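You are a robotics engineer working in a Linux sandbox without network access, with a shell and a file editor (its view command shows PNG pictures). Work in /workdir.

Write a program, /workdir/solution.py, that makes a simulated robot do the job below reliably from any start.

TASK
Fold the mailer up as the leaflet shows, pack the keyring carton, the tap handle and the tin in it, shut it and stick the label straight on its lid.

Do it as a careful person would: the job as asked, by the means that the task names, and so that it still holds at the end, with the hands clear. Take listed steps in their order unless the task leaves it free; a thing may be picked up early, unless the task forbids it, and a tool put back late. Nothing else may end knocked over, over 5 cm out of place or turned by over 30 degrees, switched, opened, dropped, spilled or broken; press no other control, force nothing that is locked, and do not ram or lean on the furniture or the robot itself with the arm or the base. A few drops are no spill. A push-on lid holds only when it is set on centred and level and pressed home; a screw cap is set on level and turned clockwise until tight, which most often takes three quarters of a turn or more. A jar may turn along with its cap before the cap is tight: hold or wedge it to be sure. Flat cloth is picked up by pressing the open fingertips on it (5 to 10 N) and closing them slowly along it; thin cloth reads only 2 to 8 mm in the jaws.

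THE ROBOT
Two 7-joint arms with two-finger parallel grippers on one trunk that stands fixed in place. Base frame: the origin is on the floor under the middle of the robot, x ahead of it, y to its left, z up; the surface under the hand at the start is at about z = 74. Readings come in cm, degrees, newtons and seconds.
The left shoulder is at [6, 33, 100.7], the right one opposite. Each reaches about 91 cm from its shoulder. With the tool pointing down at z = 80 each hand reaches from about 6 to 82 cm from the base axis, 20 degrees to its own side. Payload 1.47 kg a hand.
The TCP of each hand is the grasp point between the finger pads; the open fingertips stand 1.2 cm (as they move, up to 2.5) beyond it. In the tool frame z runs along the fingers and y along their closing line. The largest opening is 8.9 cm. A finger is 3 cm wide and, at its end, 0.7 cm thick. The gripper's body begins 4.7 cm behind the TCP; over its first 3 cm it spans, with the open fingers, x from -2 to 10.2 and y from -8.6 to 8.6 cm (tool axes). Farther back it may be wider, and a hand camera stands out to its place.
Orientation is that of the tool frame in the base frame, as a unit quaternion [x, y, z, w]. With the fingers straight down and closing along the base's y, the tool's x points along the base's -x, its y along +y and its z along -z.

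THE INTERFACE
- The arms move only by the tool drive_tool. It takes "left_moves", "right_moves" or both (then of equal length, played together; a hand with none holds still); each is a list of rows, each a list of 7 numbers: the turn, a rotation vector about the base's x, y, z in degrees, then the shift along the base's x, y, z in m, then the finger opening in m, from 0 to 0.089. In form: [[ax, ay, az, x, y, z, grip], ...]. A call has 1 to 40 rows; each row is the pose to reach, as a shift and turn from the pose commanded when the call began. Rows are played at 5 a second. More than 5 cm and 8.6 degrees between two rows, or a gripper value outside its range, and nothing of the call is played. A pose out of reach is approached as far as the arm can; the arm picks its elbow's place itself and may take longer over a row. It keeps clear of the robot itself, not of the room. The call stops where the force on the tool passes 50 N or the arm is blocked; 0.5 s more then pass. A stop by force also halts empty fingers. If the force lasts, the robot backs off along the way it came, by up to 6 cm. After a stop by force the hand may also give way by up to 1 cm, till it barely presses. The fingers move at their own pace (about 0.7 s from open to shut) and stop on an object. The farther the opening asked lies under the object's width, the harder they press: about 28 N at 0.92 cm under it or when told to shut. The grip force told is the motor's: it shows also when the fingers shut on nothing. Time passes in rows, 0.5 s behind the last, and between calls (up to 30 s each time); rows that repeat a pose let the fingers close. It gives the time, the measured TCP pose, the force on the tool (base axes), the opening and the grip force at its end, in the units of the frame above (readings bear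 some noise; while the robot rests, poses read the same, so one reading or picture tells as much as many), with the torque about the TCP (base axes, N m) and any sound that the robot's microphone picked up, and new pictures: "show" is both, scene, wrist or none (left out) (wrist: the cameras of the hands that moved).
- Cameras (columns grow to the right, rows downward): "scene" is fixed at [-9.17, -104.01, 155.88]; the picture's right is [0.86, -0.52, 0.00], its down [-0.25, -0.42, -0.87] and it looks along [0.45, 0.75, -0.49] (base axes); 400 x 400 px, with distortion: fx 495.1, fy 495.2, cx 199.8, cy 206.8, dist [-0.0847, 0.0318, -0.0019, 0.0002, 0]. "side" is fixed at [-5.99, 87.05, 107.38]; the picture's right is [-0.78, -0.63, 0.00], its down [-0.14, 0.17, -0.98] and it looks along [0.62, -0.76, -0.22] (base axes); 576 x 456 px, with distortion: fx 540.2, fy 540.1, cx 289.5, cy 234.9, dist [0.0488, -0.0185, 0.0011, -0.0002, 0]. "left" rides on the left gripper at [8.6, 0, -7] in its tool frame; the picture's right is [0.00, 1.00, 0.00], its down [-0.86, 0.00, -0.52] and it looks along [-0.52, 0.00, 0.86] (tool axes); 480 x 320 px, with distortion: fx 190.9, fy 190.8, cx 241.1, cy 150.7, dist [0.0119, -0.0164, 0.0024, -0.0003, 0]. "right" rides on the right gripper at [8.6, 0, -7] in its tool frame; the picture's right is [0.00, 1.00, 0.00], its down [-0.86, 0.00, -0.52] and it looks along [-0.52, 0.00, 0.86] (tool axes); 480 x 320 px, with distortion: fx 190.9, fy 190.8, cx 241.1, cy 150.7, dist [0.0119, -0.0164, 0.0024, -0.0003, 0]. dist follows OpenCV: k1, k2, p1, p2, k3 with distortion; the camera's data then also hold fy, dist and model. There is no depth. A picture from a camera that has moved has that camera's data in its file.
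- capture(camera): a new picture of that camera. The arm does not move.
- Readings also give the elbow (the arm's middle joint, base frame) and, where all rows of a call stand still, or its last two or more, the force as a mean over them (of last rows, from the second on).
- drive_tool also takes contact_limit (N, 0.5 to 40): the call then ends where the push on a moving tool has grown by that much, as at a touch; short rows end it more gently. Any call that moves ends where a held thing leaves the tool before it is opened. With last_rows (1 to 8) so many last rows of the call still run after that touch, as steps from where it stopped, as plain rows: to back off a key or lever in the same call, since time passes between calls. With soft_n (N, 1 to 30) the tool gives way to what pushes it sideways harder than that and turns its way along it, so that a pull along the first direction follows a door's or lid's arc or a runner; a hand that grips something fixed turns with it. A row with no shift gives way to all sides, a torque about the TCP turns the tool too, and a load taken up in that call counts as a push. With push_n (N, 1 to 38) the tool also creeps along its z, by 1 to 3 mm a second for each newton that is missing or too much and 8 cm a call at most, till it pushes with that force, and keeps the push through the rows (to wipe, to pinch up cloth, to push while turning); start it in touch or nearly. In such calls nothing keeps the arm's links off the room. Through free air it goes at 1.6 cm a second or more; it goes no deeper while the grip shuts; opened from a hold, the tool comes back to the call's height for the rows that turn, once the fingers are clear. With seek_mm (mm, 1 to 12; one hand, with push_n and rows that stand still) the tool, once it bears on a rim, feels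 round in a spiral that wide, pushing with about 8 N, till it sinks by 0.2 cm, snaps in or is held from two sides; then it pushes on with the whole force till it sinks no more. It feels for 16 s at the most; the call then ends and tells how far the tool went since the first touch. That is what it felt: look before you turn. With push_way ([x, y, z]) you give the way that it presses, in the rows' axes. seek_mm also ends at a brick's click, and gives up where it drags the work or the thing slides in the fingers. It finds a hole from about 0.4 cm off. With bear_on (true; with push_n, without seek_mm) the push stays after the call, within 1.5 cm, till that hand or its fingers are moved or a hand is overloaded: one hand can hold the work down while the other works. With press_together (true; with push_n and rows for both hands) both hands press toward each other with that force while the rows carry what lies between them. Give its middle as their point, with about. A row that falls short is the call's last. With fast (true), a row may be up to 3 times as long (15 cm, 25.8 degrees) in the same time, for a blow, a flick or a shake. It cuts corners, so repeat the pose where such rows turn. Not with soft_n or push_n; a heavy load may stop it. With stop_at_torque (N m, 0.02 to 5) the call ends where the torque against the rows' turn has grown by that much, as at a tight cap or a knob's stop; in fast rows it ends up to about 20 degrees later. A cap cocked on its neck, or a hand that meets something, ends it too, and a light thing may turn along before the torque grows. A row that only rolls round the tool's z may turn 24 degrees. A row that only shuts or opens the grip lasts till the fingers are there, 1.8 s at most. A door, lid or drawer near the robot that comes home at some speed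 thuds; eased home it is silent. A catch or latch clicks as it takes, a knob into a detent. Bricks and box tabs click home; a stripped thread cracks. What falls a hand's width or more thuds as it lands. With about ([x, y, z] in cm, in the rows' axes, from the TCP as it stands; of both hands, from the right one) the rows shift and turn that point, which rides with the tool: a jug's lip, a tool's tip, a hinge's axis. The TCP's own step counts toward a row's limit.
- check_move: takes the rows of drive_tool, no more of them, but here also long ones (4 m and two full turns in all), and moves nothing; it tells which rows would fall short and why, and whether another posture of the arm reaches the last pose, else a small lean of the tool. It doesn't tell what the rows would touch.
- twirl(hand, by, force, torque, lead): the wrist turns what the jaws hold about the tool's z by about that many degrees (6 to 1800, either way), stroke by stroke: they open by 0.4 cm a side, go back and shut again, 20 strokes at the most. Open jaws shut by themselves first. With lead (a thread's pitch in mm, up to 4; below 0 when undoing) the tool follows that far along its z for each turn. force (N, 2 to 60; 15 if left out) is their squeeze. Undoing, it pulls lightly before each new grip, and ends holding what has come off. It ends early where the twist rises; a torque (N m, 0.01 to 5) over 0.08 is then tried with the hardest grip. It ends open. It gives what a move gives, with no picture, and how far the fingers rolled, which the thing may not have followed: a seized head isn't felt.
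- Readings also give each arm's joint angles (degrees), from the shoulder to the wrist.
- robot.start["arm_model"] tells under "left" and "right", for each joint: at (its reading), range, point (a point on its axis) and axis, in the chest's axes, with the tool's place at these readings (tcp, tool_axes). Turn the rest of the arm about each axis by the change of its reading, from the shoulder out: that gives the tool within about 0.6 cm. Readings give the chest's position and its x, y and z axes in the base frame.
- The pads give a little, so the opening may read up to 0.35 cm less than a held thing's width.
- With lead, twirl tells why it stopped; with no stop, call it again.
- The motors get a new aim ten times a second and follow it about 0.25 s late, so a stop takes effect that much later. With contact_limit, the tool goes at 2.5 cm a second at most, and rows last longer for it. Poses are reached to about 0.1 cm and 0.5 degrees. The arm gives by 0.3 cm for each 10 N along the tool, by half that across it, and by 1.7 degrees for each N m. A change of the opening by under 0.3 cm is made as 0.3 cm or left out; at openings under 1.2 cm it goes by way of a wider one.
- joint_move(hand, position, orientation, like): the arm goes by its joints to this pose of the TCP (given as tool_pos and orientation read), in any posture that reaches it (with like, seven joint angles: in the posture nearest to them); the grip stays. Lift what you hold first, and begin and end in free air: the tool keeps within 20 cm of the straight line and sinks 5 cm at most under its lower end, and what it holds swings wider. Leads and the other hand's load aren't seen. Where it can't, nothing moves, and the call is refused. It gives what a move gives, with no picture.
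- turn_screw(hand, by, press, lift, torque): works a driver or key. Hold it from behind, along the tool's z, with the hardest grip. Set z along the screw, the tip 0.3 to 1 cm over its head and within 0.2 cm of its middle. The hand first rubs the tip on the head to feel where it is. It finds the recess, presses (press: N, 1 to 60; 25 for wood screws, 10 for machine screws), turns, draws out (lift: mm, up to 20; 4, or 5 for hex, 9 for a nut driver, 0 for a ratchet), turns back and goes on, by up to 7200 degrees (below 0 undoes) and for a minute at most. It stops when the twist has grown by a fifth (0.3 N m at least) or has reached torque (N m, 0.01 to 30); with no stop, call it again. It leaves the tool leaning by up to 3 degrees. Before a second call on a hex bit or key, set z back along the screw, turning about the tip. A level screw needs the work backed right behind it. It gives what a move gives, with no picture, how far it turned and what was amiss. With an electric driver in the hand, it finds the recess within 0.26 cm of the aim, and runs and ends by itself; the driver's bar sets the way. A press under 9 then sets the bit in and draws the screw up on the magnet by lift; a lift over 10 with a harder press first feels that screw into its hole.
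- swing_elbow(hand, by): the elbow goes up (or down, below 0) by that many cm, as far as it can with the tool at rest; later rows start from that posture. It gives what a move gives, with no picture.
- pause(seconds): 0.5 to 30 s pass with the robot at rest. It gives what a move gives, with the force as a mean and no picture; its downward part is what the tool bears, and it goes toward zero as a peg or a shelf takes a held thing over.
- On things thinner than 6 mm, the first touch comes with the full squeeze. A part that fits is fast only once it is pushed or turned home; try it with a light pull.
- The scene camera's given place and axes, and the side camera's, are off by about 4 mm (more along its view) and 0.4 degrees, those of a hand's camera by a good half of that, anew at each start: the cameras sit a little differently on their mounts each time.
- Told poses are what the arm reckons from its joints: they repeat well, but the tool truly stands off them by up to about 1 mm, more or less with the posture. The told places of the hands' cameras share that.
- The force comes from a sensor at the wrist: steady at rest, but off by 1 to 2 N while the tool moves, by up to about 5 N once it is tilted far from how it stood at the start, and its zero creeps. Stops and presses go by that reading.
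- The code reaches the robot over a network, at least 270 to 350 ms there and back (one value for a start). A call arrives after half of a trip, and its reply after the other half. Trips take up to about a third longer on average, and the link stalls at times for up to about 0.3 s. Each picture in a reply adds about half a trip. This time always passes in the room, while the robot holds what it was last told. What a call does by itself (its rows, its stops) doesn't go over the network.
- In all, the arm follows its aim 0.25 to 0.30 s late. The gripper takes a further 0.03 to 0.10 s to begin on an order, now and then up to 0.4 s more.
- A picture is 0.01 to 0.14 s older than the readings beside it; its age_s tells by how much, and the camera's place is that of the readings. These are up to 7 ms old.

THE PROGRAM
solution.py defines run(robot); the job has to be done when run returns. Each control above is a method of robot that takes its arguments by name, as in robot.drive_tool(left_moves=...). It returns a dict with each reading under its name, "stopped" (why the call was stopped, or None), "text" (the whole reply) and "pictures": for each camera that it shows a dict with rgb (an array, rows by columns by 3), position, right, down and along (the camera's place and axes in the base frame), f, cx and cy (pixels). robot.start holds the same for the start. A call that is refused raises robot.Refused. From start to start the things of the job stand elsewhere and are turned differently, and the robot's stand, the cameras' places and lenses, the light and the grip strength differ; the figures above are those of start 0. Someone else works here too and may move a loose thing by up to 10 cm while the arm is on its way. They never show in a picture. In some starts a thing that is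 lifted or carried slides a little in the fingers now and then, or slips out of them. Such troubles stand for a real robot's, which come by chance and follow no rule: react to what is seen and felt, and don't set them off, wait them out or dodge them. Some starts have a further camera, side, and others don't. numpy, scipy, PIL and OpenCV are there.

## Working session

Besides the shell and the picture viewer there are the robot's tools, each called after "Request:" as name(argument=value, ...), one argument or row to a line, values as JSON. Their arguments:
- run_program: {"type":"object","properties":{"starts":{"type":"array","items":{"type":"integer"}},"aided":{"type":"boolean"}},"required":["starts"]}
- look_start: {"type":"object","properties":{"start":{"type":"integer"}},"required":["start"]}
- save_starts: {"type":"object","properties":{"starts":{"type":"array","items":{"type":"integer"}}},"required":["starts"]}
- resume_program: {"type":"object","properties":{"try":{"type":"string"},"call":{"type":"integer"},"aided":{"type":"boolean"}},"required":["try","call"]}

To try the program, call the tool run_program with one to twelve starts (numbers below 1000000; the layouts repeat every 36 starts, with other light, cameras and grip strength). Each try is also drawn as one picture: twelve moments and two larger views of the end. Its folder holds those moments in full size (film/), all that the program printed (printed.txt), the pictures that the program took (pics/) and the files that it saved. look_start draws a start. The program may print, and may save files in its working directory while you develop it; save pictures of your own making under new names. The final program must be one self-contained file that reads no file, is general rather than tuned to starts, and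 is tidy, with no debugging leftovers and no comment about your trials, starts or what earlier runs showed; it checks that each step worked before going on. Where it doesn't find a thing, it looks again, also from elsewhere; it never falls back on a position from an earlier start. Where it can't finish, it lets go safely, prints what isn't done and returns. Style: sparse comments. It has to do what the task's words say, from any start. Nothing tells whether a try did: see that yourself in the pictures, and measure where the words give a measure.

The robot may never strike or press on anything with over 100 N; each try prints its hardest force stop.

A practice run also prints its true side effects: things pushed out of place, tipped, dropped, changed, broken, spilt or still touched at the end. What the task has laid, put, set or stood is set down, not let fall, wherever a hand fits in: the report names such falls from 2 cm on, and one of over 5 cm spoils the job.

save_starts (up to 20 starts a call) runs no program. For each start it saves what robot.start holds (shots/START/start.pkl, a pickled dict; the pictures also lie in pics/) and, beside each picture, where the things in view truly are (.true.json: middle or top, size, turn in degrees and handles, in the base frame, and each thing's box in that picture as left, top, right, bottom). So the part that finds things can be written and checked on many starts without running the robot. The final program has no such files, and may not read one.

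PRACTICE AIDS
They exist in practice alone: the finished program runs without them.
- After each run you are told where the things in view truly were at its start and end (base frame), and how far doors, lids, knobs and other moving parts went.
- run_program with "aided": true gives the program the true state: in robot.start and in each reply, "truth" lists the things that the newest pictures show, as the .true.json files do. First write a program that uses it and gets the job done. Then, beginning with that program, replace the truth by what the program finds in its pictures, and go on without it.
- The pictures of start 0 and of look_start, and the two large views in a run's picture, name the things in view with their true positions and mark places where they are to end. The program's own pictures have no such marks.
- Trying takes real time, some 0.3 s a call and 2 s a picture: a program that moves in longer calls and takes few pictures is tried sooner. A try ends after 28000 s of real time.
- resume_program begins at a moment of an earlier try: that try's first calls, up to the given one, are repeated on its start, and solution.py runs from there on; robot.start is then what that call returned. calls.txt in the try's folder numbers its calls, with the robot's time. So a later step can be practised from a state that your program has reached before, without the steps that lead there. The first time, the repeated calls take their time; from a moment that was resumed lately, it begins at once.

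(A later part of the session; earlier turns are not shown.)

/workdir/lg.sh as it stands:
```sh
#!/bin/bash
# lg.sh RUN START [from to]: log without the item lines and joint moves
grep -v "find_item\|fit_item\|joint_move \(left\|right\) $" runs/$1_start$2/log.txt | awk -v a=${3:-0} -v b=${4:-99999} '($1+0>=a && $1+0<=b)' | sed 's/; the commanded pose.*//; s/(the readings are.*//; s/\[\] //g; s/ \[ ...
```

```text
truly, at the start (base frame, cm): mailer middle [59.8, 11.6, 74.1], turned 130.0 degrees; keyring carton middle [70.0, 35.8, 74.8], turned 107.0 degrees; mailer inside top [59.5, 11.3, 74.3], turned 130.0 degrees; tap handle middle [48.7, 38.3, 74.9], turned -14.0 degrees; tin middle [60.8, 41.9, 74.9], turned -84.0 degrees; label middle [45.9, -25.0, 81.6], turned -58.0 degrees; mailer tuck flap middle [40.8, -4.6, 74.1], turned to -0.0 degrees (shut 90.0, open 0.0); label feeder middle [51.0, -21.8, 77.7], turned -58.0 degrees; mailer left lid wing middle [53.9, -7.5, 74.1], turned to 0.0 degrees (shut 90.0, open 0.0); mailer lid middle [46.9, 0.6, 74.1], turned to -0.0 degrees (shut 90.0, open 0.0); mailer right inner wall middle [46.7, 26.9, 74.1], turned to -0.0 degrees (shut 90.0, open 0.0); mailer back wall middle [53.2, 6.0, 74.1], turned to -0.0 degrees (shut 90.0, open 0.0); mailer left back ear middle [60.7, -2.5, 74.1], turned to 0.0 degrees (shut 90.0, open 0.0); mailer right wall top middle [49.1, 24.1, 74.1], turned to -0.0 degrees (shut 90.0, open 0.0); mailer right lid wing middle [40.0, 8.7, 74.1], turned to 0.0 degrees (shut 90.0, open 0.0); mailer right outer wall middle [51.5, 21.3, 74.1], turned to -0.0 degrees (shut 90.0, open 0.0)
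truly, at the end (base frame, cm): mailer middle [45.5, 22.6, 74.1], turned -95.0 degrees; keyring carton middle [45.6, 22.4, 75.1], turned 176.0 degrees; mailer inside top [45.9, 22.6, 74.3], turned -95.0 degrees; tap handle middle [44.7, 22.8, 78.7], turned -99.0 degrees; tin middle [44.8, 22.6, 76.9], turned -86.0 degrees; label middle [45.7, 20.3, 80.9], turned -95.0 degrees; mailer left wall top middle [46.3, 31.6, 80.9], turned to 93.4 degrees (shut 90.0, open 0.0); mailer right wall top middle [44.7, 13.6, 80.9], turned to 90.8 degrees (shut 90.0, open 0.0); mailer left front ear middle [43.4, 31.8, 77.4], turned to 89.5 degrees (shut 90.0, open 0.0); mailer right front ear middle [41.8, 13.9, 77.4], turned to 89.5 degrees (shut 90.0, open 0.0); mailer left outer wall middle [46.3, 31.9, 77.6], turned to 89.6 degrees (shut 90.0, open 0.0); mailer left lid wing middle [46.4, 30.7, 78.2], turned to 92.1 degrees (shut 90.0, open 0.0); mailer right outer wall middle [44.7, 13.3, 77.6], turned to 89.6 degrees (shut 90.0, open 0.0); mailer left inner wall middle [46.3, 31.2, 77.6], turned to 86.0 degrees (shut 90.0, open 0.0); mailer right lid wing middle [45.0, 14.6, 78.2], turned to 94.0 degrees (shut 90.0, open 0.0); mailer right inner wall middle [44.8, 14.0, 77.6], turned to 88.5 degrees (shut 90.0, open 0.0)
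truly, parts that move: mailer tuck flap turns from 90 (shut) to 0 (open) degrees: -0 at the start, -0 to 112.6 on the way, 88.1 at the end; mailer left lid wing turns from 90 (shut) to 0 (open) degrees: 0 at the start, 0 to 167.1 on the way, 92.1 at the end; mailer lid turns from 90 (shut) to 0 (open) degrees: -0 at the start, -3.1 to 91.5 on the way, 91.5 at the end; mailer right inner wall turns from 90 (shut) to 0 (open) degrees: -0 at the start, -0.1 to 104.5 on the way, 88.5 at the end; mailer back wall turns from 90 (shut) to 0 (open) degrees: -0 at the start, -0.1 to 161.3 on the way, 91.1 at the end; mailer left back ear turns from 90 (shut) to 0 (open) degrees: 0 at the start, -73.2 to 165.1 on the way, 89.5 at the end; mailer right wall top turns from 90 (shut) to 0 (open) degrees: -0 at the start, -1 to 98.3 on the way, 90.8 at the end; mailer right lid wing turns from 90 (shut) to 0 (open) degrees: 0 at the start, 0 to 167.7 on the way, 94 at the end
1322 The mailer is packed, shut and labelled.

start 211: the program ran to its end; ended at 1149 s after 571 calls; force stops 1, the hardest at 50 N; side effects: none; picture: runs/070_start211/film.png
truly, at the start (base frame, cm): mailer middle [58.4, -9.6, 74.1], turned -127.0 degrees; keyring carton middle [55.4, 14.2, 74.8], turned 160.0 degrees; mailer inside top [58.7, -9.8, 74.3], turned -127.0 degrees; tap handle middle [43.5, 13.3, 74.9], turned -98.0 degrees; tin middle [60.5, 28.1, 74.9], turned -92.0 degrees; label middle [45.8, -46.8, 81.6], turned -65.0 degrees; mailer right inner wall middle [46.4, -25.7, 74.1], turned to -0.0 degrees (shut 90.0, open 0.0); mailer right wall top middle [48.6, -22.8, 74.1], turned to -0.0 degrees (shut 90.0, open 0.0); mailer right front ear middle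 [44.9, -13.6, 74.1], turned to -0.0 degrees (shut 90.0, open 0.0); mailer right outer wall middle [50.8, -19.8, 74.1], turned to -0.0 degrees (shut 90.0, open 0.0); mailer left front ear middle [58.4, 4.5, 74.1], turned to -0.0 degrees (shut 90.0, open 0.0); label feeder middle [51.4, -44.2, 77.7], turned -65.0 degrees; mailer front wall middle [51.6, -4.5, 74.1], turned to 0.0 degrees (shut 90.0, open 0.0); mailer right back ear middle [58.4, -23.6, 74.1], turned to 0.0 degrees (shut 90.0, open 0.0); mailer left outer wall middle [66.0, 0.7, 74.1], turned to -0.0 degrees (shut 90.0, open 0.0); mailer left wall top middle [68.2, 3.7, 74.1], turned to -0.0 degrees (shut 90.0, open 0.0)
truly, at the end (base frame, cm): mailer middle [48.8, 2.4, 74.1], turned -81.0 degrees; keyring carton middle [49.5, 2.1, 75.1], turned -172.0 degrees; mailer inside top [49.2, 2.5, 74.3], turned -81.0 degrees; tap handle middle [48.3, 2.1, 78.7], turned -83.0 degrees; tin middle [48.4, 2.0, 76.9], turned -56.0 degrees; label middle [49.5, 0.1, 80.9], turned -81.0 degrees; mailer left wall top middle [47.4, 11.3, 80.9], turned to 93.6 degrees (shut 90.0, open 0.0); mailer right wall top middle [50.1, -6.5, 80.9], turned to 91.9 degrees (shut 90.0, open 0.0); mailer left front ear middle [44.5, 10.9, 77.4], turned to 89.5 degrees (shut 90.0, open 0.0); mailer right front ear middle [47.2, -7.0, 77.4], turned to 89.5 degrees (shut 90.0, open 0.0); mailer left outer wall middle [47.4, 11.6, 77.6], turned to 89.6 degrees (shut 90.0, open 0.0); mailer left lid wing middle [47.8, 10.4, 78.2], turned to 93.6 degrees (shut 90.0, open 0.0); mailer right outer wall middle [50.1, -6.9, 77.6], turned to 89.6 degrees (shut 90.0, open 0.0); mailer right lid wing middle [50.2, -5.7, 78.2], turned to 90.7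 degrees (shut 90.0, open 0.0); mailer left inner wall middle [47.5, 10.9, 77.6], turned to 85.8 degrees (shut 90.0, open 0.0); mailer right inner wall middle [50.0, -6.2, 77.6], turned to 87.4 degrees (shut 90.0, open 0.0)
truly, parts that move: mailer right inner wall turns from 90 (shut) to 0 (open) degrees: -0 at the start, -0 to 109.8 on the way, 87.4 at the end; mailer right wall top turns from 90 (shut) to 0 (open) degrees: -0 at the start, -0.9 to 99.2 on the way, 91.9 at the end; mailer right front ear turns from 90 (shut) to 0 (open) degrees: -0 at the start, -0 to 172 on the way, 89.5 at the end; mailer right outer wall turns from 90 (shut) to 0 (open) degrees: -0 at the start, -0.1 to 90.4 on the way, 89.6 at the end; mailer left front ear turns from 90 (shut) to 0 (open) degrees: -0 at the start, -0 to 172 on the way, 89.5 at the end; mailer front wall turns from 90 (shut) to 0 (open) degrees: 0 at the start, 0 to 131.7 on the way, 89.3 at the end; mailer right back ear turns from 90 (shut) to 0 (open) degrees: 0 at the start, -73.5 to 158.1 on the way, 89.5 at the end; mailer left outer wall turns from 90 (shut) to 0 (open) degrees: -0 at the start, -0 to 90.4 on the way, 89.6 at the end
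1149 The mailer is packed, shut and labelled.

start 180: the program ran to its end; ended at 1134 s after 551 calls; force stops 1, the hardest at 50 N; side effects: none; picture: runs/070_start180/film.png
truly, at the start (base frame, cm): mailer middle [41.9, -0.4, 74.1], turned -100.0 degrees; keyring carton middle [64.9, 17.5, 74.8], turned 1.0 degrees; mailer inside top [42.3, -0.4, 74.3], turned -100.0 degrees; tap handle middle [52.5, 32.3, 74.9], turned 118.0 degrees; tin middle [35.6, 27.1, 74.9], turned 21.0 degrees; label middle [54.5, -34.6, 81.6], turned -61.0 degrees; mailer left inner wall middle [45.3, 19.5, 74.1], turned to -0.0 degrees (shut 90.0, open 0.0); mailer left wall top middle [44.7, 15.9, 74.1], turned to -0.0 degrees (shut 90.0, open 0.0); mailer left outer wall middle [44.1, 12.2, 74.1], turned to -0.0 degrees (shut 90.0, open 0.0); mailer left front ear middle [35.5, 12.2, 74.1], turned to -0.0 degrees (shut 90.0, open 0.0); mailer left back ear middle [52.1, 9.3, 74.1], turned to 0.0 degrees (shut 90.0, open 0.0); mailer right outer wall middle [39.7, -12.9, 74.1], turned to -0.0 degrees (shut 90.0, open 0.0); mailer right wall top middle [39.0, -16.6, 74.1], turned to -0.0 degrees (shut 90.0, open 0.0); mailer right front ear middle [31.7, -10.0, 74.1], turned to -0.0 degrees (shut 90.0, open 0.0); mailer right inner wall middle [38.4, -20.2, 74.1], turned to -0.0 degrees (shut 90.0, open 0.0); mailer right back ear middle [48.2, -12.9, 74.1], turned to 0.0 degrees (shut 90.0, open 0.0)
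truly, at the end (base frame, cm): mailer middle [47.1, 10.6, 74.1], turned -84.0 degrees; keyring carton middle [47.5, 10.5, 75.1], turned 6.0 degrees; mailer inside top [47.5, 10.7, 74.3], turned -84.0 degrees; tap handle middle [46.3, 10.8, 78.7], turned 99.0 degrees; tin middle [46.7, 10.6, 76.9], turned 36.0 degrees; label middle [47.6, 8.4, 80.9], turned -84.0 degrees; mailer left wall top middle [46.2, 19.6, 80.9], turned to 93.6 degrees (shut 90.0, open 0.0); mailer right wall top middle [47.9, 1.6, 80.9], turned to 91.5 degrees (shut 90.0, open 0.0); mailer left front ear middle [43.3, 19.3, 77.4], turned to 89.5 degrees (shut 90.0, open 0.0); mailer left outer wall middle [46.2, 19.9, 77.6], turned to 89.6 degrees (shut 90.0, open 0.0); mailer left lid wing middle [46.5, 18.7, 78.2], turned to 92.3 degrees (shut 90.0, open 0.0); mailer right outer wall middle [48.0, 1.3, 77.6], turned to 89.6 degrees (shut 90.0, open 0.0); mailer left inner wall middle [46.2, 19.2, 77.6], turned to 85.8 degrees (shut 90.0, open 0.0); mailer right lid wing middle [48.0, 2.5, 78.2], turned to 91.1 degrees (shut 90.0, open 0.0); mailer right inner wall middle [47.9, 2.0, 77.6], turned to 87.9 degrees (shut 90.0, open 0.0); mailer left back ear middle [49.0, 19.9, 77.4], turned to 89.5 degrees (shut 90.0, open 0.0)
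truly, parts that move: mailer left inner wall turns from 90 (shut) to 0 (open) degrees: -0 at the start, -0 to 109 on the way, 85.8 at the end; mailer left wall top turns from 90 (shut) to 0 (open) degrees: -0 at the start, -0.9 to 99 on the way, 93.6 at the end; mailer left outer wall turns from 90 (shut) to 0 (open) degrees: -0 at the start, -0 to 90.4 on the way, 89.6 at the end; mailer left front ear turns from 90 (shut) to 0 (open) degrees: -0 at the start, -0 to 168.9 on the way, 89.5 at the end; mailer left back ear turns from 90 (shut) to 0 (open) degrees: 0 at the start, -72.8 to 165.5 on the way, 89.5 at the end; mailer right outer wall turns from 90 (shut) to 0 (open) degrees: -0 at the start, -0.8 to 90.4 on the way, 89.6 at the end; mailer right wall top turns from 90 (shut) to 0 (open) degrees: -0 at the start, -0.9 to 98.1 on the way, 91.5 at the end; mailer right front ear turns from 90 (shut) to 0 (open) degrees: -0 at the start, -0 to 171.4 on the way, 89.5 at the end
1134 The mailer is packed, shut and labelled.

start 181: the program ran to its end; ended at 1066 s after 522 calls; force stops 1, the hardest at 50 N; side effects: none; picture: runs/070_start181/film.png
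truly, at the start (base frame, cm): mailer middle [46.5, -10.5, 74.1], turned -90.0 degrees; keyring carton middle [53.1, 44.7, 74.8], turned -97.0 degrees; mailer inside top [46.9, -10.5, 74.3], turned -90.0 degrees; tap handle middle [60.2, 21.6, 74.9], turned -161.0 degrees; tin middle [42.0, 24.7, 74.9], turned -23.0 degrees; label middle [62.3, -32.5, 81.6], turned -116.0 degrees; mailer front wall middle [38.0, -10.6, 74.1], turned to 0.0 degrees (shut 90.0, open 0.0); mailer back wall middle [55.1, -10.4, 74.1], turned to -0.0 degrees (shut 90.0, open 0.0); mailer right outer wall middle [46.6, -23.2, 74.1], turned to -0.0 degrees (shut 90.0, open 0.0); mailer right front ear middle [38.2, -21.8, 74.1], turned to -0.0 degrees (shut 90.0, open 0.0); mailer left outer wall middle [46.4, 2.3, 74.1], turned to -0.0 degrees (shut 90.0, open 0.0); mailer left front ear middle [38.0, 0.7, 74.1], turned to -0.0 degrees (shut 90.0, open 0.0); mailer right back ear middle [55.0, -21.7, 74.1], turned to 0.0 degrees (shut 90.0, open 0.0); mailer left back ear middle [54.8, 0.8, 74.1], turned to 0.0 degrees (shut 90.0, open 0.0); mailer right wall top middle [46.6, -27.0, 74.1], turned to -0.0 degrees (shut 90.0, open 0.0); mailer left wall top middle [46.4, 6.0, 74.1], turned to -0.0 degrees (shut 90.0, open 0.0)
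truly, at the end (base frame, cm): mailer middle [43.6, 1.6, 74.1], turned -94.0 degrees; keyring carton middle [44.2, 1.8, 75.1], turned 176.0 degrees; mailer inside top [44.0, 1.6, 74.3], turned -94.0 degrees; tap handle middle [43.0, 1.5, 78.7], turned -96.0 degrees; tin middle [43.3, 1.7, 76.9], turned -21.0 degrees; label middle [43.6, -0.4, 80.9], turned -93.0 degrees; mailer right wall top middle [43.0, -7.4, 80.9], turned to 92.5 degrees (shut 90.0, open 0.0); mailer left wall top middle [44.2, 10.6, 80.9], turned to 93.0 degrees (shut 90.0, open 0.0); mailer right front ear middle [40.0, -7.1, 77.4], turned to 89.5 degrees (shut 90.0, open 0.0); mailer left front ear middle [41.3, 10.8, 77.4], turned to 89.5 degrees (shut 90.0, open 0.0); mailer right outer wall middle [42.9, -7.7, 77.6], turned to 89.6 degrees (shut 90.0, open 0.0); mailer right lid wing middle [43.2, -6.5, 78.2], turned to 91.8 degrees (shut 90.0, open 0.0); mailer left outer wall middle [44.2, 11.0, 77.6], turned to 89.6 degrees (shut 90.0, open 0.0); mailer right inner wall middle [43.0, -7.0, 77.6], turned to 86.9 degrees (shut 90.0, open 0.0); mailer left lid wing middle [44.3, 9.8, 78.2], turned to 90.6 degrees (shut 90.0, open 0.0); mailer left inner wall middle [44.1, 10.3, 77.6], turned to 86.4 degrees (shut 90.0, open 0.0)
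truly, parts that move: mailer front wall turns from 90 (shut) to 0 (open) degrees: 0 at the start, 0 to 131 on the way, 89.3 at the end; mailer back wall turns from 90 (shut) to 0 (open) degrees: -0 at the start, -0 to 161 on the way, 91.1 at the end; mailer right outer wall turns from 90 (shut) to 0 (open) degrees: -0 at the start, -0 to 90.4 on the way, 89.6 at the end; mailer right front ear turns from 90 (shut) to 0 (open) degrees: -0 at the start, -0 to 171.9 on the way, 89.5 at the end; mailer left outer wall turns from 90 (shut) to 0 (open) degrees: -0 at the start, -1.2 to 90.4 on the way, 89.6 at the end; mailer left front ear turns from 90 (shut) to 0 (open) degrees: -0 at the start, -0 to 172 on the way, 89.5 at the end; mailer right back ear turns from 90 (shut) to 0 (open) degrees: 0 at the start, -72.2 to 163.2 on the way, 89.5 at the end; mailer left back ear turns from 90 (shut) to 0 (open) degrees: 0 at the start, -73.2 to 160.3 on the way, 89.5 at the end
1066 The mailer is packed, shut and labelled.

start 183: the program ran to its end; ended at 1117 s after 532 calls; force stops 0; side effects: none; picture: runs/070_start183/film.png
truly, at the start (base frame, cm): mailer middle [57.7, 13.0, 74.1], turned -64.0 degrees; keyring carton middle [60.6, 46.0, 74.8], turned 128.0 degrees; mailer inside top [58.0, 13.2, 74.3], turned -64.0 degrees; tap handle middle [77.8, 49.0, 74.9], turned -71.0 degrees; tin middle [83.6, 36.9, 74.9], turned -82.0 degrees; label middle [74.5, -15.8, 81.6], turned -63.0 degrees; mailer left inner wall middle [48.7, 31.1, 74.1], turned to -0.0 degrees (shut 90.0, open 0.0); mailer left wall top middle [50.4, 27.8, 74.1], turned to -0.0 degrees (shut 90.0, open 0.0); mailer left outer wall middle [52.0, 24.5, 74.1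], turned to -0.0 degrees (shut 90.0, open 0.0); mailer left front ear middle [45.1, 19.4, 74.1], turned to -0.0 degrees (shut 90.0, open 0.0); mailer right front ear middle [55.1, -0.8, 74.1], turned to -0.0 degrees (shut 90.0, open 0.0); mailer front wall middle [50.0, 9.3, 74.1], turned to 0.0 degrees (shut 90.0, open 0.0); mailer left back ear middle [60.2, 26.9, 74.1], turned to 0.0 degrees (shut 90.0, open 0.0); mailer right outer wall middle [63.3, 1.6, 74.1], turned to -0.0 degrees (shut 90.0, open 0.0); mailer left lid wing middle [68.1, 30.1, 74.1], turned to 0.0 degrees (shut 90.0, open 0.0); mailer right wall top middle [65.0, -1.8, 74.1], turned to -0.0 degrees (shut 90.0, open 0.0)
truly, at the end (base frame, cm): mailer middle [48.1, 12.2, 74.1], turned -82.0 degrees; keyring carton middle [48.7, 11.9, 75.1], turned -172.0 degrees; mailer inside top [48.5, 12.2, 74.3], turned -82.0 degrees; tap handle middle [47.9, 11.7, 78.7], turned -84.0 degrees; tin middle [47.8, 11.8, 76.9], turned -75.0 degrees; label middle [48.8, 10.3, 80.9], turned -81.0 degrees; mailer left wall top middle [46.8, 21.1, 80.9], turned to 93.4 degrees (shut 90.0, open 0.0); mailer right wall top middle [49.3, 3.2, 80.9], turned to 91.0 degrees (shut 90.0, open 0.0); mailer left front ear middle [43.9, 20.7, 77.4], turned to 89.5 degrees (shut 90.0, open 0.0); mailer right front ear middle [46.5, 2.8, 77.4], turned to 89.5 degrees (shut 90.0, open 0.0); mailer left outer wall middle [46.8, 21.4, 77.6], turned to 89.6 degrees (shut 90.0, open 0.0); mailer left lid wing middle [47.1, 20.3, 78.2], turned to 91.6 degrees (shut 90.0, open 0.0); mailer right outer wall middle [49.4, 2.9, 77.6], turned to 89.6 degrees (shut 90.0, open 0.0); mailer left inner wall middle [46.9, 20.7, 77.6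], turned to 86.0 degrees (shut 90.0, open 0.0); mailer right lid wing middle [49.4, 4.2, 78.2], turned to 91.7 degrees (shut 90.0, open 0.0); mailer right inner wall middle [49.3, 3.6, 77.6], turned to 88.4 degrees (shut 90.0, open 0.0)
truly, parts that move: mailer left inner wall turns from 90 (shut) to 0 (open) degrees: -0 at the start, -0 to 109.9 on the way, 86 at the end; mailer left wall top turns from 90 (shut) to 0 (open) degrees: -0 at the start, -1 to 98.6 on the way, 93.4 at the end; mailer left outer wall turns from 90 (shut) to 0 (open) degrees: -0 at the start, -0 to 90.4 on the way, 89.6 at the end; mailer left front ear turns from 90 (shut) to 0 (open) degrees: -0 at the start, -0 to 171 on the way, 89.5 at the end; mailer right front ear turns from 90 (shut) to 0 (open) degrees: -0 at the start, -0 to 169 on the way, 89.5 at the end; mailer front wall turns from 90 (shut) to 0 (open) degrees: 0 at the start, -0.2 to 132.6 on the way, 89.3 at the end; mailer left back ear turns from 90 (shut) to 0 (open) degrees: 0 at the start, -52.7 to 168.6 on the way, 89.5 at the end; mailer right outer wall turns from 90 (shut) to 0 (open) degrees: -0 at the start, -0.2 to 90.4 on the way, 89.6 at the end
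1116 The mailer is packed, shut and labelled.

start 204: the program ran to its end; ended at 1016 s after 485 calls; force stops 0; side effects: none; picture: runs/070_start204/film.png
truly, at the start (base frame, cm): mailer middle [46.1, 0.5, 74.1], turned -88.0 degrees; keyring carton middle [74.3, 19.4, 74.8], turned -31.0 degrees; mailer inside top [46.5, 0.5, 74.3], turned -88.0 degrees; tap handle middle [49.0, 35.2, 74.9], turned 17.0 degrees; tin middle [56.3, 21.4, 74.9], turned 36.0 degrees; label middle [60.1, -34.8, 81.6], turned -126.0 degrees; mailer right wall top middle [46.7, -16.0, 74.1], turned to -0.0 degrees (shut 90.0, open 0.0); mailer right outer wall middle [46.6, -12.2, 74.1], turned to -0.0 degrees (shut 90.0, open 0.0); mailer right inner wall middle [46.9, -19.6, 74.1], turned to -0.0 degrees (shut 90.0, open 0.0); mailer right front ear middle [38.1, -11.1, 74.1], turned to -0.0 degrees (shut 90.0, open 0.0); mailer right back ear middle [54.9, -10.4, 74.1], turned to 0.0 degrees (shut 90.0, open 0.0); mailer left inner wall middle [45.3, 20.6, 74.1], turned to -0.0 degrees (shut 90.0, open 0.0); mailer left wall top middle [45.4, 17.0, 74.1], turned to -0.0 degrees (shut 90.0, open 0.0); mailer front wall middle [37.6, 0.2, 74.1], turned to -0.0 degrees (shut 90.0, open 0.0); mailer left outer wall middle [45.6, 13.2, 74.1], turned to -0.0 degrees (shut 90.0, open 0.0); mailer back wall middle [54.6, 0.8, 74.1], turned to -0.0 degrees (shut 90.0, open 0.0)
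truly, at the end (base frame, cm): mailer middle [47.2, 0.8, 74.1], turned -84.0 degrees; keyring carton middle [47.7, 0.5, 75.1], turned 6.0 degrees; mailer inside top [47.6, 0.9, 74.3], turned -84.0 degrees; tap handle middle [46.2, 0.7, 78.7], turned 97.0 degrees; tin middle [46.6, 0.4, 76.9], turned 39.0 degrees; label middle [47.7, -1.3, 80.9], turned -84.0 degrees; mailer left wall top middle [46.2, 9.8, 80.9], turned to 93.6 degrees (shut 90.0, open 0.0); mailer right wall top middle [48.2, -8.1, 80.9], turned to 92.6 degrees (shut 90.0, open 0.0); mailer left front ear middle [43.3, 9.4, 77.4], turned to 89.5 degrees (shut 90.0, open 0.0); mailer right front ear middle [45.3, -8.5, 77.4], turned to 89.5 degrees (shut 90.0, open 0.0); mailer left outer wall middle [46.2, 10.1, 77.6], turned to 89.6 degrees (shut 90.0, open 0.0); mailer left lid wing middle [46.5, 9.0, 78.2], turned to 90.6 degrees (shut 90.0, open 0.0); mailer right outer wall middle [48.3, -8.5, 77.6], turned to 89.6 degrees (shut 90.0, open 0.0); mailer right lid wing middle [48.3, -7.2, 78.2], turned to 91.7 degrees (shut 90.0, open 0.0); mailer left inner wall middle [46.2, 9.4, 77.6], turned to 85.8 degrees (shut 90.0, open 0.0); mailer right inner wall middle [48.2, -7.8, 77.6], turned to 86.8 degrees (shut 90.0, open 0.0)
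truly, parts that move: mailer right wall top turns from 90 (shut) to 0 (open) degrees: -0 at the start, -1.2 to 98.6 on the way, 92.6 at the end; mailer right outer wall turns from 90 (shut) to 0 (open) degrees: -0 at the start, -0.2 to 90.4 on the way, 89.6 at the end; mailer right inner wall turns from 90 (shut) to 0 (open) degrees: -0 at the start, -0 to 108.9 on the way, 86.8 at the end; mailer right front ear turns from 90 (shut) to 0 (open) degrees: -0 at the start, -0 to 172 on the way, 89.5 at the end; mailer right back ear turns from 90 (shut) to 0 (open) degrees: 0 at the start, -78.7 to 158.8 on the way, 89.5 at the end; mailer left inner wall turns from 90 (shut) to 0 (open) degrees: -0 at the start, -0 to 108.8 on the way, 85.8 at the end; mailer left wall top turns from 90 (shut) to 0 (open) degrees: -0 at the start, -1 to 98.6 on the way, 93.6 at the end; mailer front wall turns from 90 (shut) to 0 (open) degrees: -0 at the start, -0 to 128.1 on the way, 89.3 at the end
1016 The mailer is packed, shut and labelled.

start 210: the program ran to its end; ended at 1040 s after 503 calls; force stops 0; side effects: none; picture: runs/070_start210/film.png
truly, at the start (base frame, cm): mailer middle [54.5, -2.2, 74.1], turned -116.0 degrees; keyring carton middle [62.2, 35.0, 74.8], turned 60.0 degrees; mailer inside top [54.8, -2.4, 74.3], turned -116.0 degrees; tap handle middle [45.6, 30.2, 74.9], turned -73.0 degrees; tin middle [41.7, 16.9, 74.9], turned 2.0 degrees; label middle [66.9, -35.0, 81.6], turned -97.0 degrees; mailer right outer wall middle [48.8, -13.6, 74.1], turned to -0.0 degrees (shut 90.0, open 0.0); mailer right wall top middle [47.1, -17.0, 74.1], turned to -0.0 degrees (shut 90.0, open 0.0); mailer right front ear middle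 [41.9, -8.6, 74.1], turned to -0.0 degrees (shut 90.0, open 0.0); mailer right inner wall middle [45.5, -20.2, 74.1], turned to -0.0 degrees (shut 90.0, open 0.0); mailer right back ear middle [57.0, -16.0, 74.1], turned to 0.0 degrees (shut 90.0, open 0.0); mailer front wall middle [46.8, 1.6, 74.1], turned to 0.0 degrees (shut 90.0, open 0.0); mailer back wall middle [62.1, -6.0, 74.1], turned to -0.0 degrees (shut 90.0, open 0.0); mailer right lid wing middle [64.8, -19.3, 74.1], turned to 0.0 degrees (shut 90.0, open 0.0); mailer left front ear middle [51.9, 11.6, 74.1], turned to -0.0 degrees (shut 90.0, open 0.0); mailer lid middle [69.6, -9.7, 74.1], turned to -0.0 degrees (shut 90.0, open 0.0)
truly, at the end (base frame, cm): mailer middle [46.7, 2.6, 74.1], turned -84.0 degrees; keyring carton middle [47.4, 2.3, 75.1], turned 5.0 degrees; mailer inside top [47.1, 2.6, 74.3], turned -84.0 degrees; tap handle middle [46.0, 2.5, 78.7], turned -88.0 degrees; tin middle [46.4, 2.3, 76.9], turned 3.0 degrees; label middle [47.3, 0.5, 80.9], turned -84.0 degrees; mailer left wall top middle [45.8, 11.6, 80.9], turned to 93.0 degrees (shut 90.0, open 0.0); mailer right wall top middle [47.6, -6.4, 80.9], turned to 92.0 degrees (shut 90.0, open 0.0); mailer left front ear middle [42.9, 11.3, 77.4], turned to 89.5 degrees (shut 90.0, open 0.0); mailer right front ear middle [44.7, -6.7, 77.4], turned to 89.5 degrees (shut 90.0, open 0.0); mailer left outer wall middle [45.8, 11.9, 77.6], turned to 89.6 degrees (shut 90.0, open 0.0); mailer left lid wing middle [46.1, 10.7, 78.2], turned to 92.1 degrees (shut 90.0, open 0.0); mailer right outer wall middle [47.7, -6.7, 77.6], turned to 89.6 degrees (shut 90.0, open 0.0); mailer left inner wall middle [45.9, 11.2, 77.6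], turned to 86.4 degrees (shut 90.0, open 0.0); mailer right lid wing middle [47.7, -5.5, 78.2], turned to 90.5 degrees (shut 90.0, open 0.0); mailer right inner wall middle [47.6, -6.0, 77.6], turned to 87.4 degrees (shut 90.0, open 0.0)
truly, parts that move: mailer right outer wall turns from 90 (shut) to 0 (open) degrees: -0 at the start, -0.3 to 90.4 on the way, 89.6 at the end; mailer right wall top turns from 90 (shut) to 0 (open) degrees: -0 at the start, -1.1 to 99.1 on the way, 92 at the end; mailer right front ear turns from 90 (shut) to 0 (open) degrees: -0 at the start, -0 to 172 on the way, 89.5 at the end; mailer right inner wall turns from 90 (shut) to 0 (open) degrees: -0 at the start, -0 to 108.3 on the way, 87.4 at the end; mailer right back ear turns from 90 (shut) to 0 (open) degrees: 0 at the start, -71.1 to 159.4 on the way, 89.5 at the end; mailer front wall turns from 90 (shut) to 0 (open) degrees: 0 at the start, 0 to 130.7 on the way, 89.3 at the end; mailer back wall turns from 90 (shut) to 0 (open) degrees: -0 at the start, -0 to 160.3 on the way, 91.1 at the end; mailer right lid wing turns from 90 (shut) to 0 (open) degrees: 0 at the start, 0 to 164.2 on the way, 90.5 at the end
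1040 The mailer is packed, shut and labelled.

start 189: the program ran to its end; ended at 1180 s after 548 calls; force stops 0; side effects: none; picture: runs/070_start189/film.png
truly, at the start (base frame, cm): mailer middle [68.9, 0.5, 74.1], turned 110.0 degrees; keyring carton middle [75.0, 39.1, 74.8], turned -81.0 degrees; mailer inside top [68.5, 0.4, 74.3], turned 110.0 degrees; tap handle middle [55.7, 21.8, 74.9], turned 49.0 degrees; tin middle [55.7, 34.2, 74.9], turned 52.0 degrees; label middle [60.5, -31.8, 81.6], turned -76.0 degrees; mailer right inner wall middle [62.1, 19.4, 74.1], turned to -0.0 degrees (shut 90.0, open 0.0); mailer right wall top middle [63.3, 16.0, 74.1], turned to -0.0 degrees (shut 90.0, open 0.0); mailer right back ear middle [57.2, 8.3, 74.1], turned to 0.0 degrees (shut 90.0, open 0.0); mailer right lid wing middle [49.4, 4.9, 74.1], turned to 0.0 degrees (shut 90.0, open 0.0); mailer right outer wall middle [64.6, 12.5, 74.1], turned to -0.0 degrees (shut 90.0, open 0.0); mailer tuck flap middle [45.4, -7.9, 74.1], turned to -0.0 degrees (shut 90.0, open 0.0); mailer lid middle [52.9, -5.2, 74.1], turned to -0.0 degrees (shut 90.0, open 0.0); mailer right front ear middle [73.0, 13.9, 74.1], turned to -0.0 degrees (shut 90.0, open 0.0); mailer back wall middle [60.8, -2.4, 74.1], turned to -0.0 degrees (shut 90.0, open 0.0); mailer left lid wing middle [56.6, -15.3, 74.1], turned to 0.0 degrees (shut 90.0, open 0.0)
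truly, at the end (base frame, cm): mailer middle [52.4, 12.6, 74.1], turned -82.0 degrees; keyring carton middle [53.0, 12.6, 75.1], turned -171.0 degrees; mailer inside top [52.8, 12.7, 74.3], turned -82.0 degrees; tap handle middle [51.8, 12.5, 78.7], turned 102.0 degrees; tin middle [52.2, 12.3, 76.9], turned 54.0 degrees; label middle [53.0, 10.6, 80.9], turned -82.0 degrees; mailer left wall top middle [51.1, 21.6, 80.9], turned to 92.9 degrees (shut 90.0, open 0.0); mailer right wall top middle [53.7, 3.7, 80.9], turned to 92.4 degrees (shut 90.0, open 0.0); mailer left front ear middle [48.2, 21.1, 77.4], turned to 89.5 degrees (shut 90.0, open 0.0); mailer right front ear middle [50.8, 3.3, 77.4], turned to 89.5 degrees (shut 90.0, open 0.0); mailer left outer wall middle [51.0, 21.9, 77.6], turned to 89.6 degrees (shut 90.0, open 0.0); mailer left lid wing middle [51.4, 20.7, 78.2], turned to 92.3 degrees (shut 90.0, open 0.0); mailer left inner wall middle [51.1, 21.2, 77.6], turned to 86.5 degrees (shut 90.0, open 0.0); mailer right outer wall middle [53.7, 3.4, 77.6], turned to 89.6 degrees (shut 90.0, open 0.0); mailer right lid wing middle [53.8, 4.6, 78.2], turned to 92.2 degrees (shut 90.0, open 0.0); mailer right inner wall middle [53.6, 4.1, 77.6], turned to 87.0 degrees (shut 90.0, open 0.0)
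truly, parts that move: mailer right inner wall turns from 90 (shut) to 0 (open) degrees: -0 at the start, -0 to 100.5 on the way, 87 at the end; mailer right wall top turns from 90 (shut) to 0 (open) degrees: -0 at the start, -0.9 to 99.2 on the way, 92.4 at the end; mailer right back ear turns from 90 (shut) to 0 (open) degrees: 0 at the start, -68.4 to 163.1 on the way, 89.5 at the end; mailer right lid wing turns from 90 (shut) to 0 (open) degrees: 0 at the start, 0 to 167.8 on the way, 92.2 at the end; mailer right outer wall turns from 90 (shut) to 0 (open) degrees: -0 at the start, -0.5 to 90.4 on the way, 89.6 at the end; mailer tuck flap turns from 90 (shut) to 0 (open) degrees: -0 at the start, -0 to 116.6 on the way, 88.1 at the end; mailer lid turns from 90 (shut) to 0 (open) degrees: -0 at the start, -3.6 to 91.5 on the way, 91.5 at the end; mailer right front ear turns from 90 (shut) to 0 (open) degrees: -0 at the start, -0 to 168.2 on the way, 89.5 at the end
1179 The mailer is packed, shut and labelled.

start 194: the program ran to its end; ended at 46 s after 29 calls; force stops 0; side effects: none; picture: runs/070_start194/film.png
truly, at the start (base frame, cm): mailer middle [60.3, -15.7, 74.1], turned 41.0 degrees; keyring carton middle [77.4, 22.9, 74.8], turned 8.0 degrees; mailer inside top [60.0, -15.4, 74.3], turned 41.0 degrees; tap handle middle [72.6, 10.0, 74.9], turned -169.0 degrees; tin middle [57.0, 21.7, 74.9], turned -34.0 degrees; label middle [56.0, -44.5, 81.6], turned -90.0 degrees; mailer tuck flap middle [44.1, 3.3, 74.1], turned to -0.0 degrees (shut 90.0, open 0.0); mailer right lid wing middle [57.4, 4.1, 74.1], turned to 0.0 degrees (shut 90.0, open 0.0); mailer left inner wall middle [45.0, -28.8, 74.1], turned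 to -0.0 degrees (shut 90.0, open 0.0); mailer left wall top middle [47.8, -26.4, 74.1], turned to -0.0 degrees (shut 90.0, open 0.0); mailer left back ear middle [46.3, -16.6, 74.1], turned to 0.0 degrees (shut 90.0, open 0.0); mailer lid middle [49.3, -2.8, 74.1], turned to -0.0 degrees (shut 90.0, open 0.0); mailer left outer wall middle [50.6, -24.0, 74.1], turned to -0.0 degrees (shut 90.0, open 0.0); mailer left lid wing middle [41.2, -9.8, 74.1], turned to 0.0 degrees (shut 90.0, open 0.0); mailer left front ear middle [57.2, -29.4, 74.1], turned to -0.0 degrees (shut 90.0, open 0.0); mailer back wall middle [54.7, -9.2, 74.1], turned to -0.0 degrees (shut 90.0, open 0.0)
truly, at the end (base frame, cm): mailer middle [60.3, -15.7, 74.1], turned 41.0 degrees; keyring carton middle [77.4, 22.9, 74.8], turned 8.0 degrees; mailer inside top [60.0, -15.4, 74.3], turned 41.0 degrees; tap handle middle [72.6, 10.0, 74.9], turned -169.0 degrees; tin middle [57.0, 21.7, 74.9], turned -34.0 degrees; label middle [56.0, -44.5, 81.6], turned -90.0 degrees; mailer left outer wall middle [50.6, -24.0, 74.1], turned to -0.0 degrees (shut 90.0, open 0.0); mailer left wall top middle [47.8, -26.4, 74.1], turned to -0.0 degrees (shut 90.0, open 0.0); mailer left front ear middle [57.2, -29.4, 74.1], turned to -0.0 degrees (shut 90.0, open 0.0); mailer left inner wall middle [45.0, -28.8, 74.1], turned to -0.0 degrees (shut 90.0, open 0.0); mailer left back ear middle [46.3, -16.6, 74.1], turned to 0.0 degrees (shut 90.0, open 0.0); label feeder middle [62.1, -44.5, 77.7], turned -90.0 degrees; mailer front wall middle [65.9, -22.1, 74.1], turned to 0.0 degrees (shut 90.0, open 0.0); mailer back wall middle [54.7, -9.2, 74.1], turned to -0.0 degrees (shut 90.0, open 0.0); mailer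 left lid wing middle [41.2, -9.8, 74.1], turned to 0.0 degrees (shut 90.0, open 0.0); mailer right lid wing middle [57.4, 4.1, 74.1], turned to 0.0 degrees (shut 90.0, open 0.0)
truly, parts that move: mailer tuck flap turns from 90 (shut) to 0 (open) degrees: -0 at the start, -0 to -0 on the way, -0 at the end; mailer right lid wing turns from 90 (shut) to 0 (open) degrees: 0 at the start, 0 to 0 on the way, 0 at the end; mailer left inner wall turns from 90 (shut) to 0 (open) degrees: -0 at the start, -0 to -0 on the way, -0 at the end; mailer left wall top turns from 90 (shut) to 0 (open) degrees: -0 at the start, -0 to -0 on the way, -0 at the end; mailer left back ear turns from 90 (shut) to 0 (open) degrees: 0 at the start, 0 to 0 on the way, 0 at the end; mailer lid turns from 90 (shut) to 0 (open) degrees: -0 at the start, -0 to -0 on the way, -0 at the end; mailer left outer wall turns from 90 (shut) to 0 (open) degrees: -0 at the start, -0 to -0 on the way, -0 at the end; mailer left lid wing turns from 90 (shut) to 0 (open) degrees: 0 at the start, 0 to 0 on the way, 0 at the end
46 Stopped, because the mailer wasn't found. Not done: folding the mailer, packing, shutting the lid, labelling.
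```

```bash
cd /workdir && cp -r src keep/v070 && W=200 ./lg.sh 070 194 | head -40; ls runs/070_start194 runs/070_start194/pics | head -60
```

```text
12 BLANK None
24 BLANK None
40 BLANK None
46 Stopped, because the mailer wasn't found. Not done: folding the mailer, packing, shutting the lid, labelling.
runs/070_start194:
calls.txt
film
film.png
log.txt
pics
printed.txt
shots.pkl
solution.py

runs/070_start194/pics:
000_left.json
000_left.png
000_right.json
000_right.png
000_scene.json
000_scene.png
000_side.json
000_side.png
004_left.json
004_left.png
005_right.json
005_right.png
009_left.json
009_left.png
010_right.json
010_right.png
011_scene.json
011_scene.png
015_left.json
015_left.png
016_right.json
016_right.png
020_left.json
020_left.png
021_right.json
021_right.png
022_scene.json
022_scene.png
026_left.json
026_left.png
027_right.json
027_right.png
031_left.json
031_left.png
032_right.json
032_right.png
033_scene.json
033_scene.png
```

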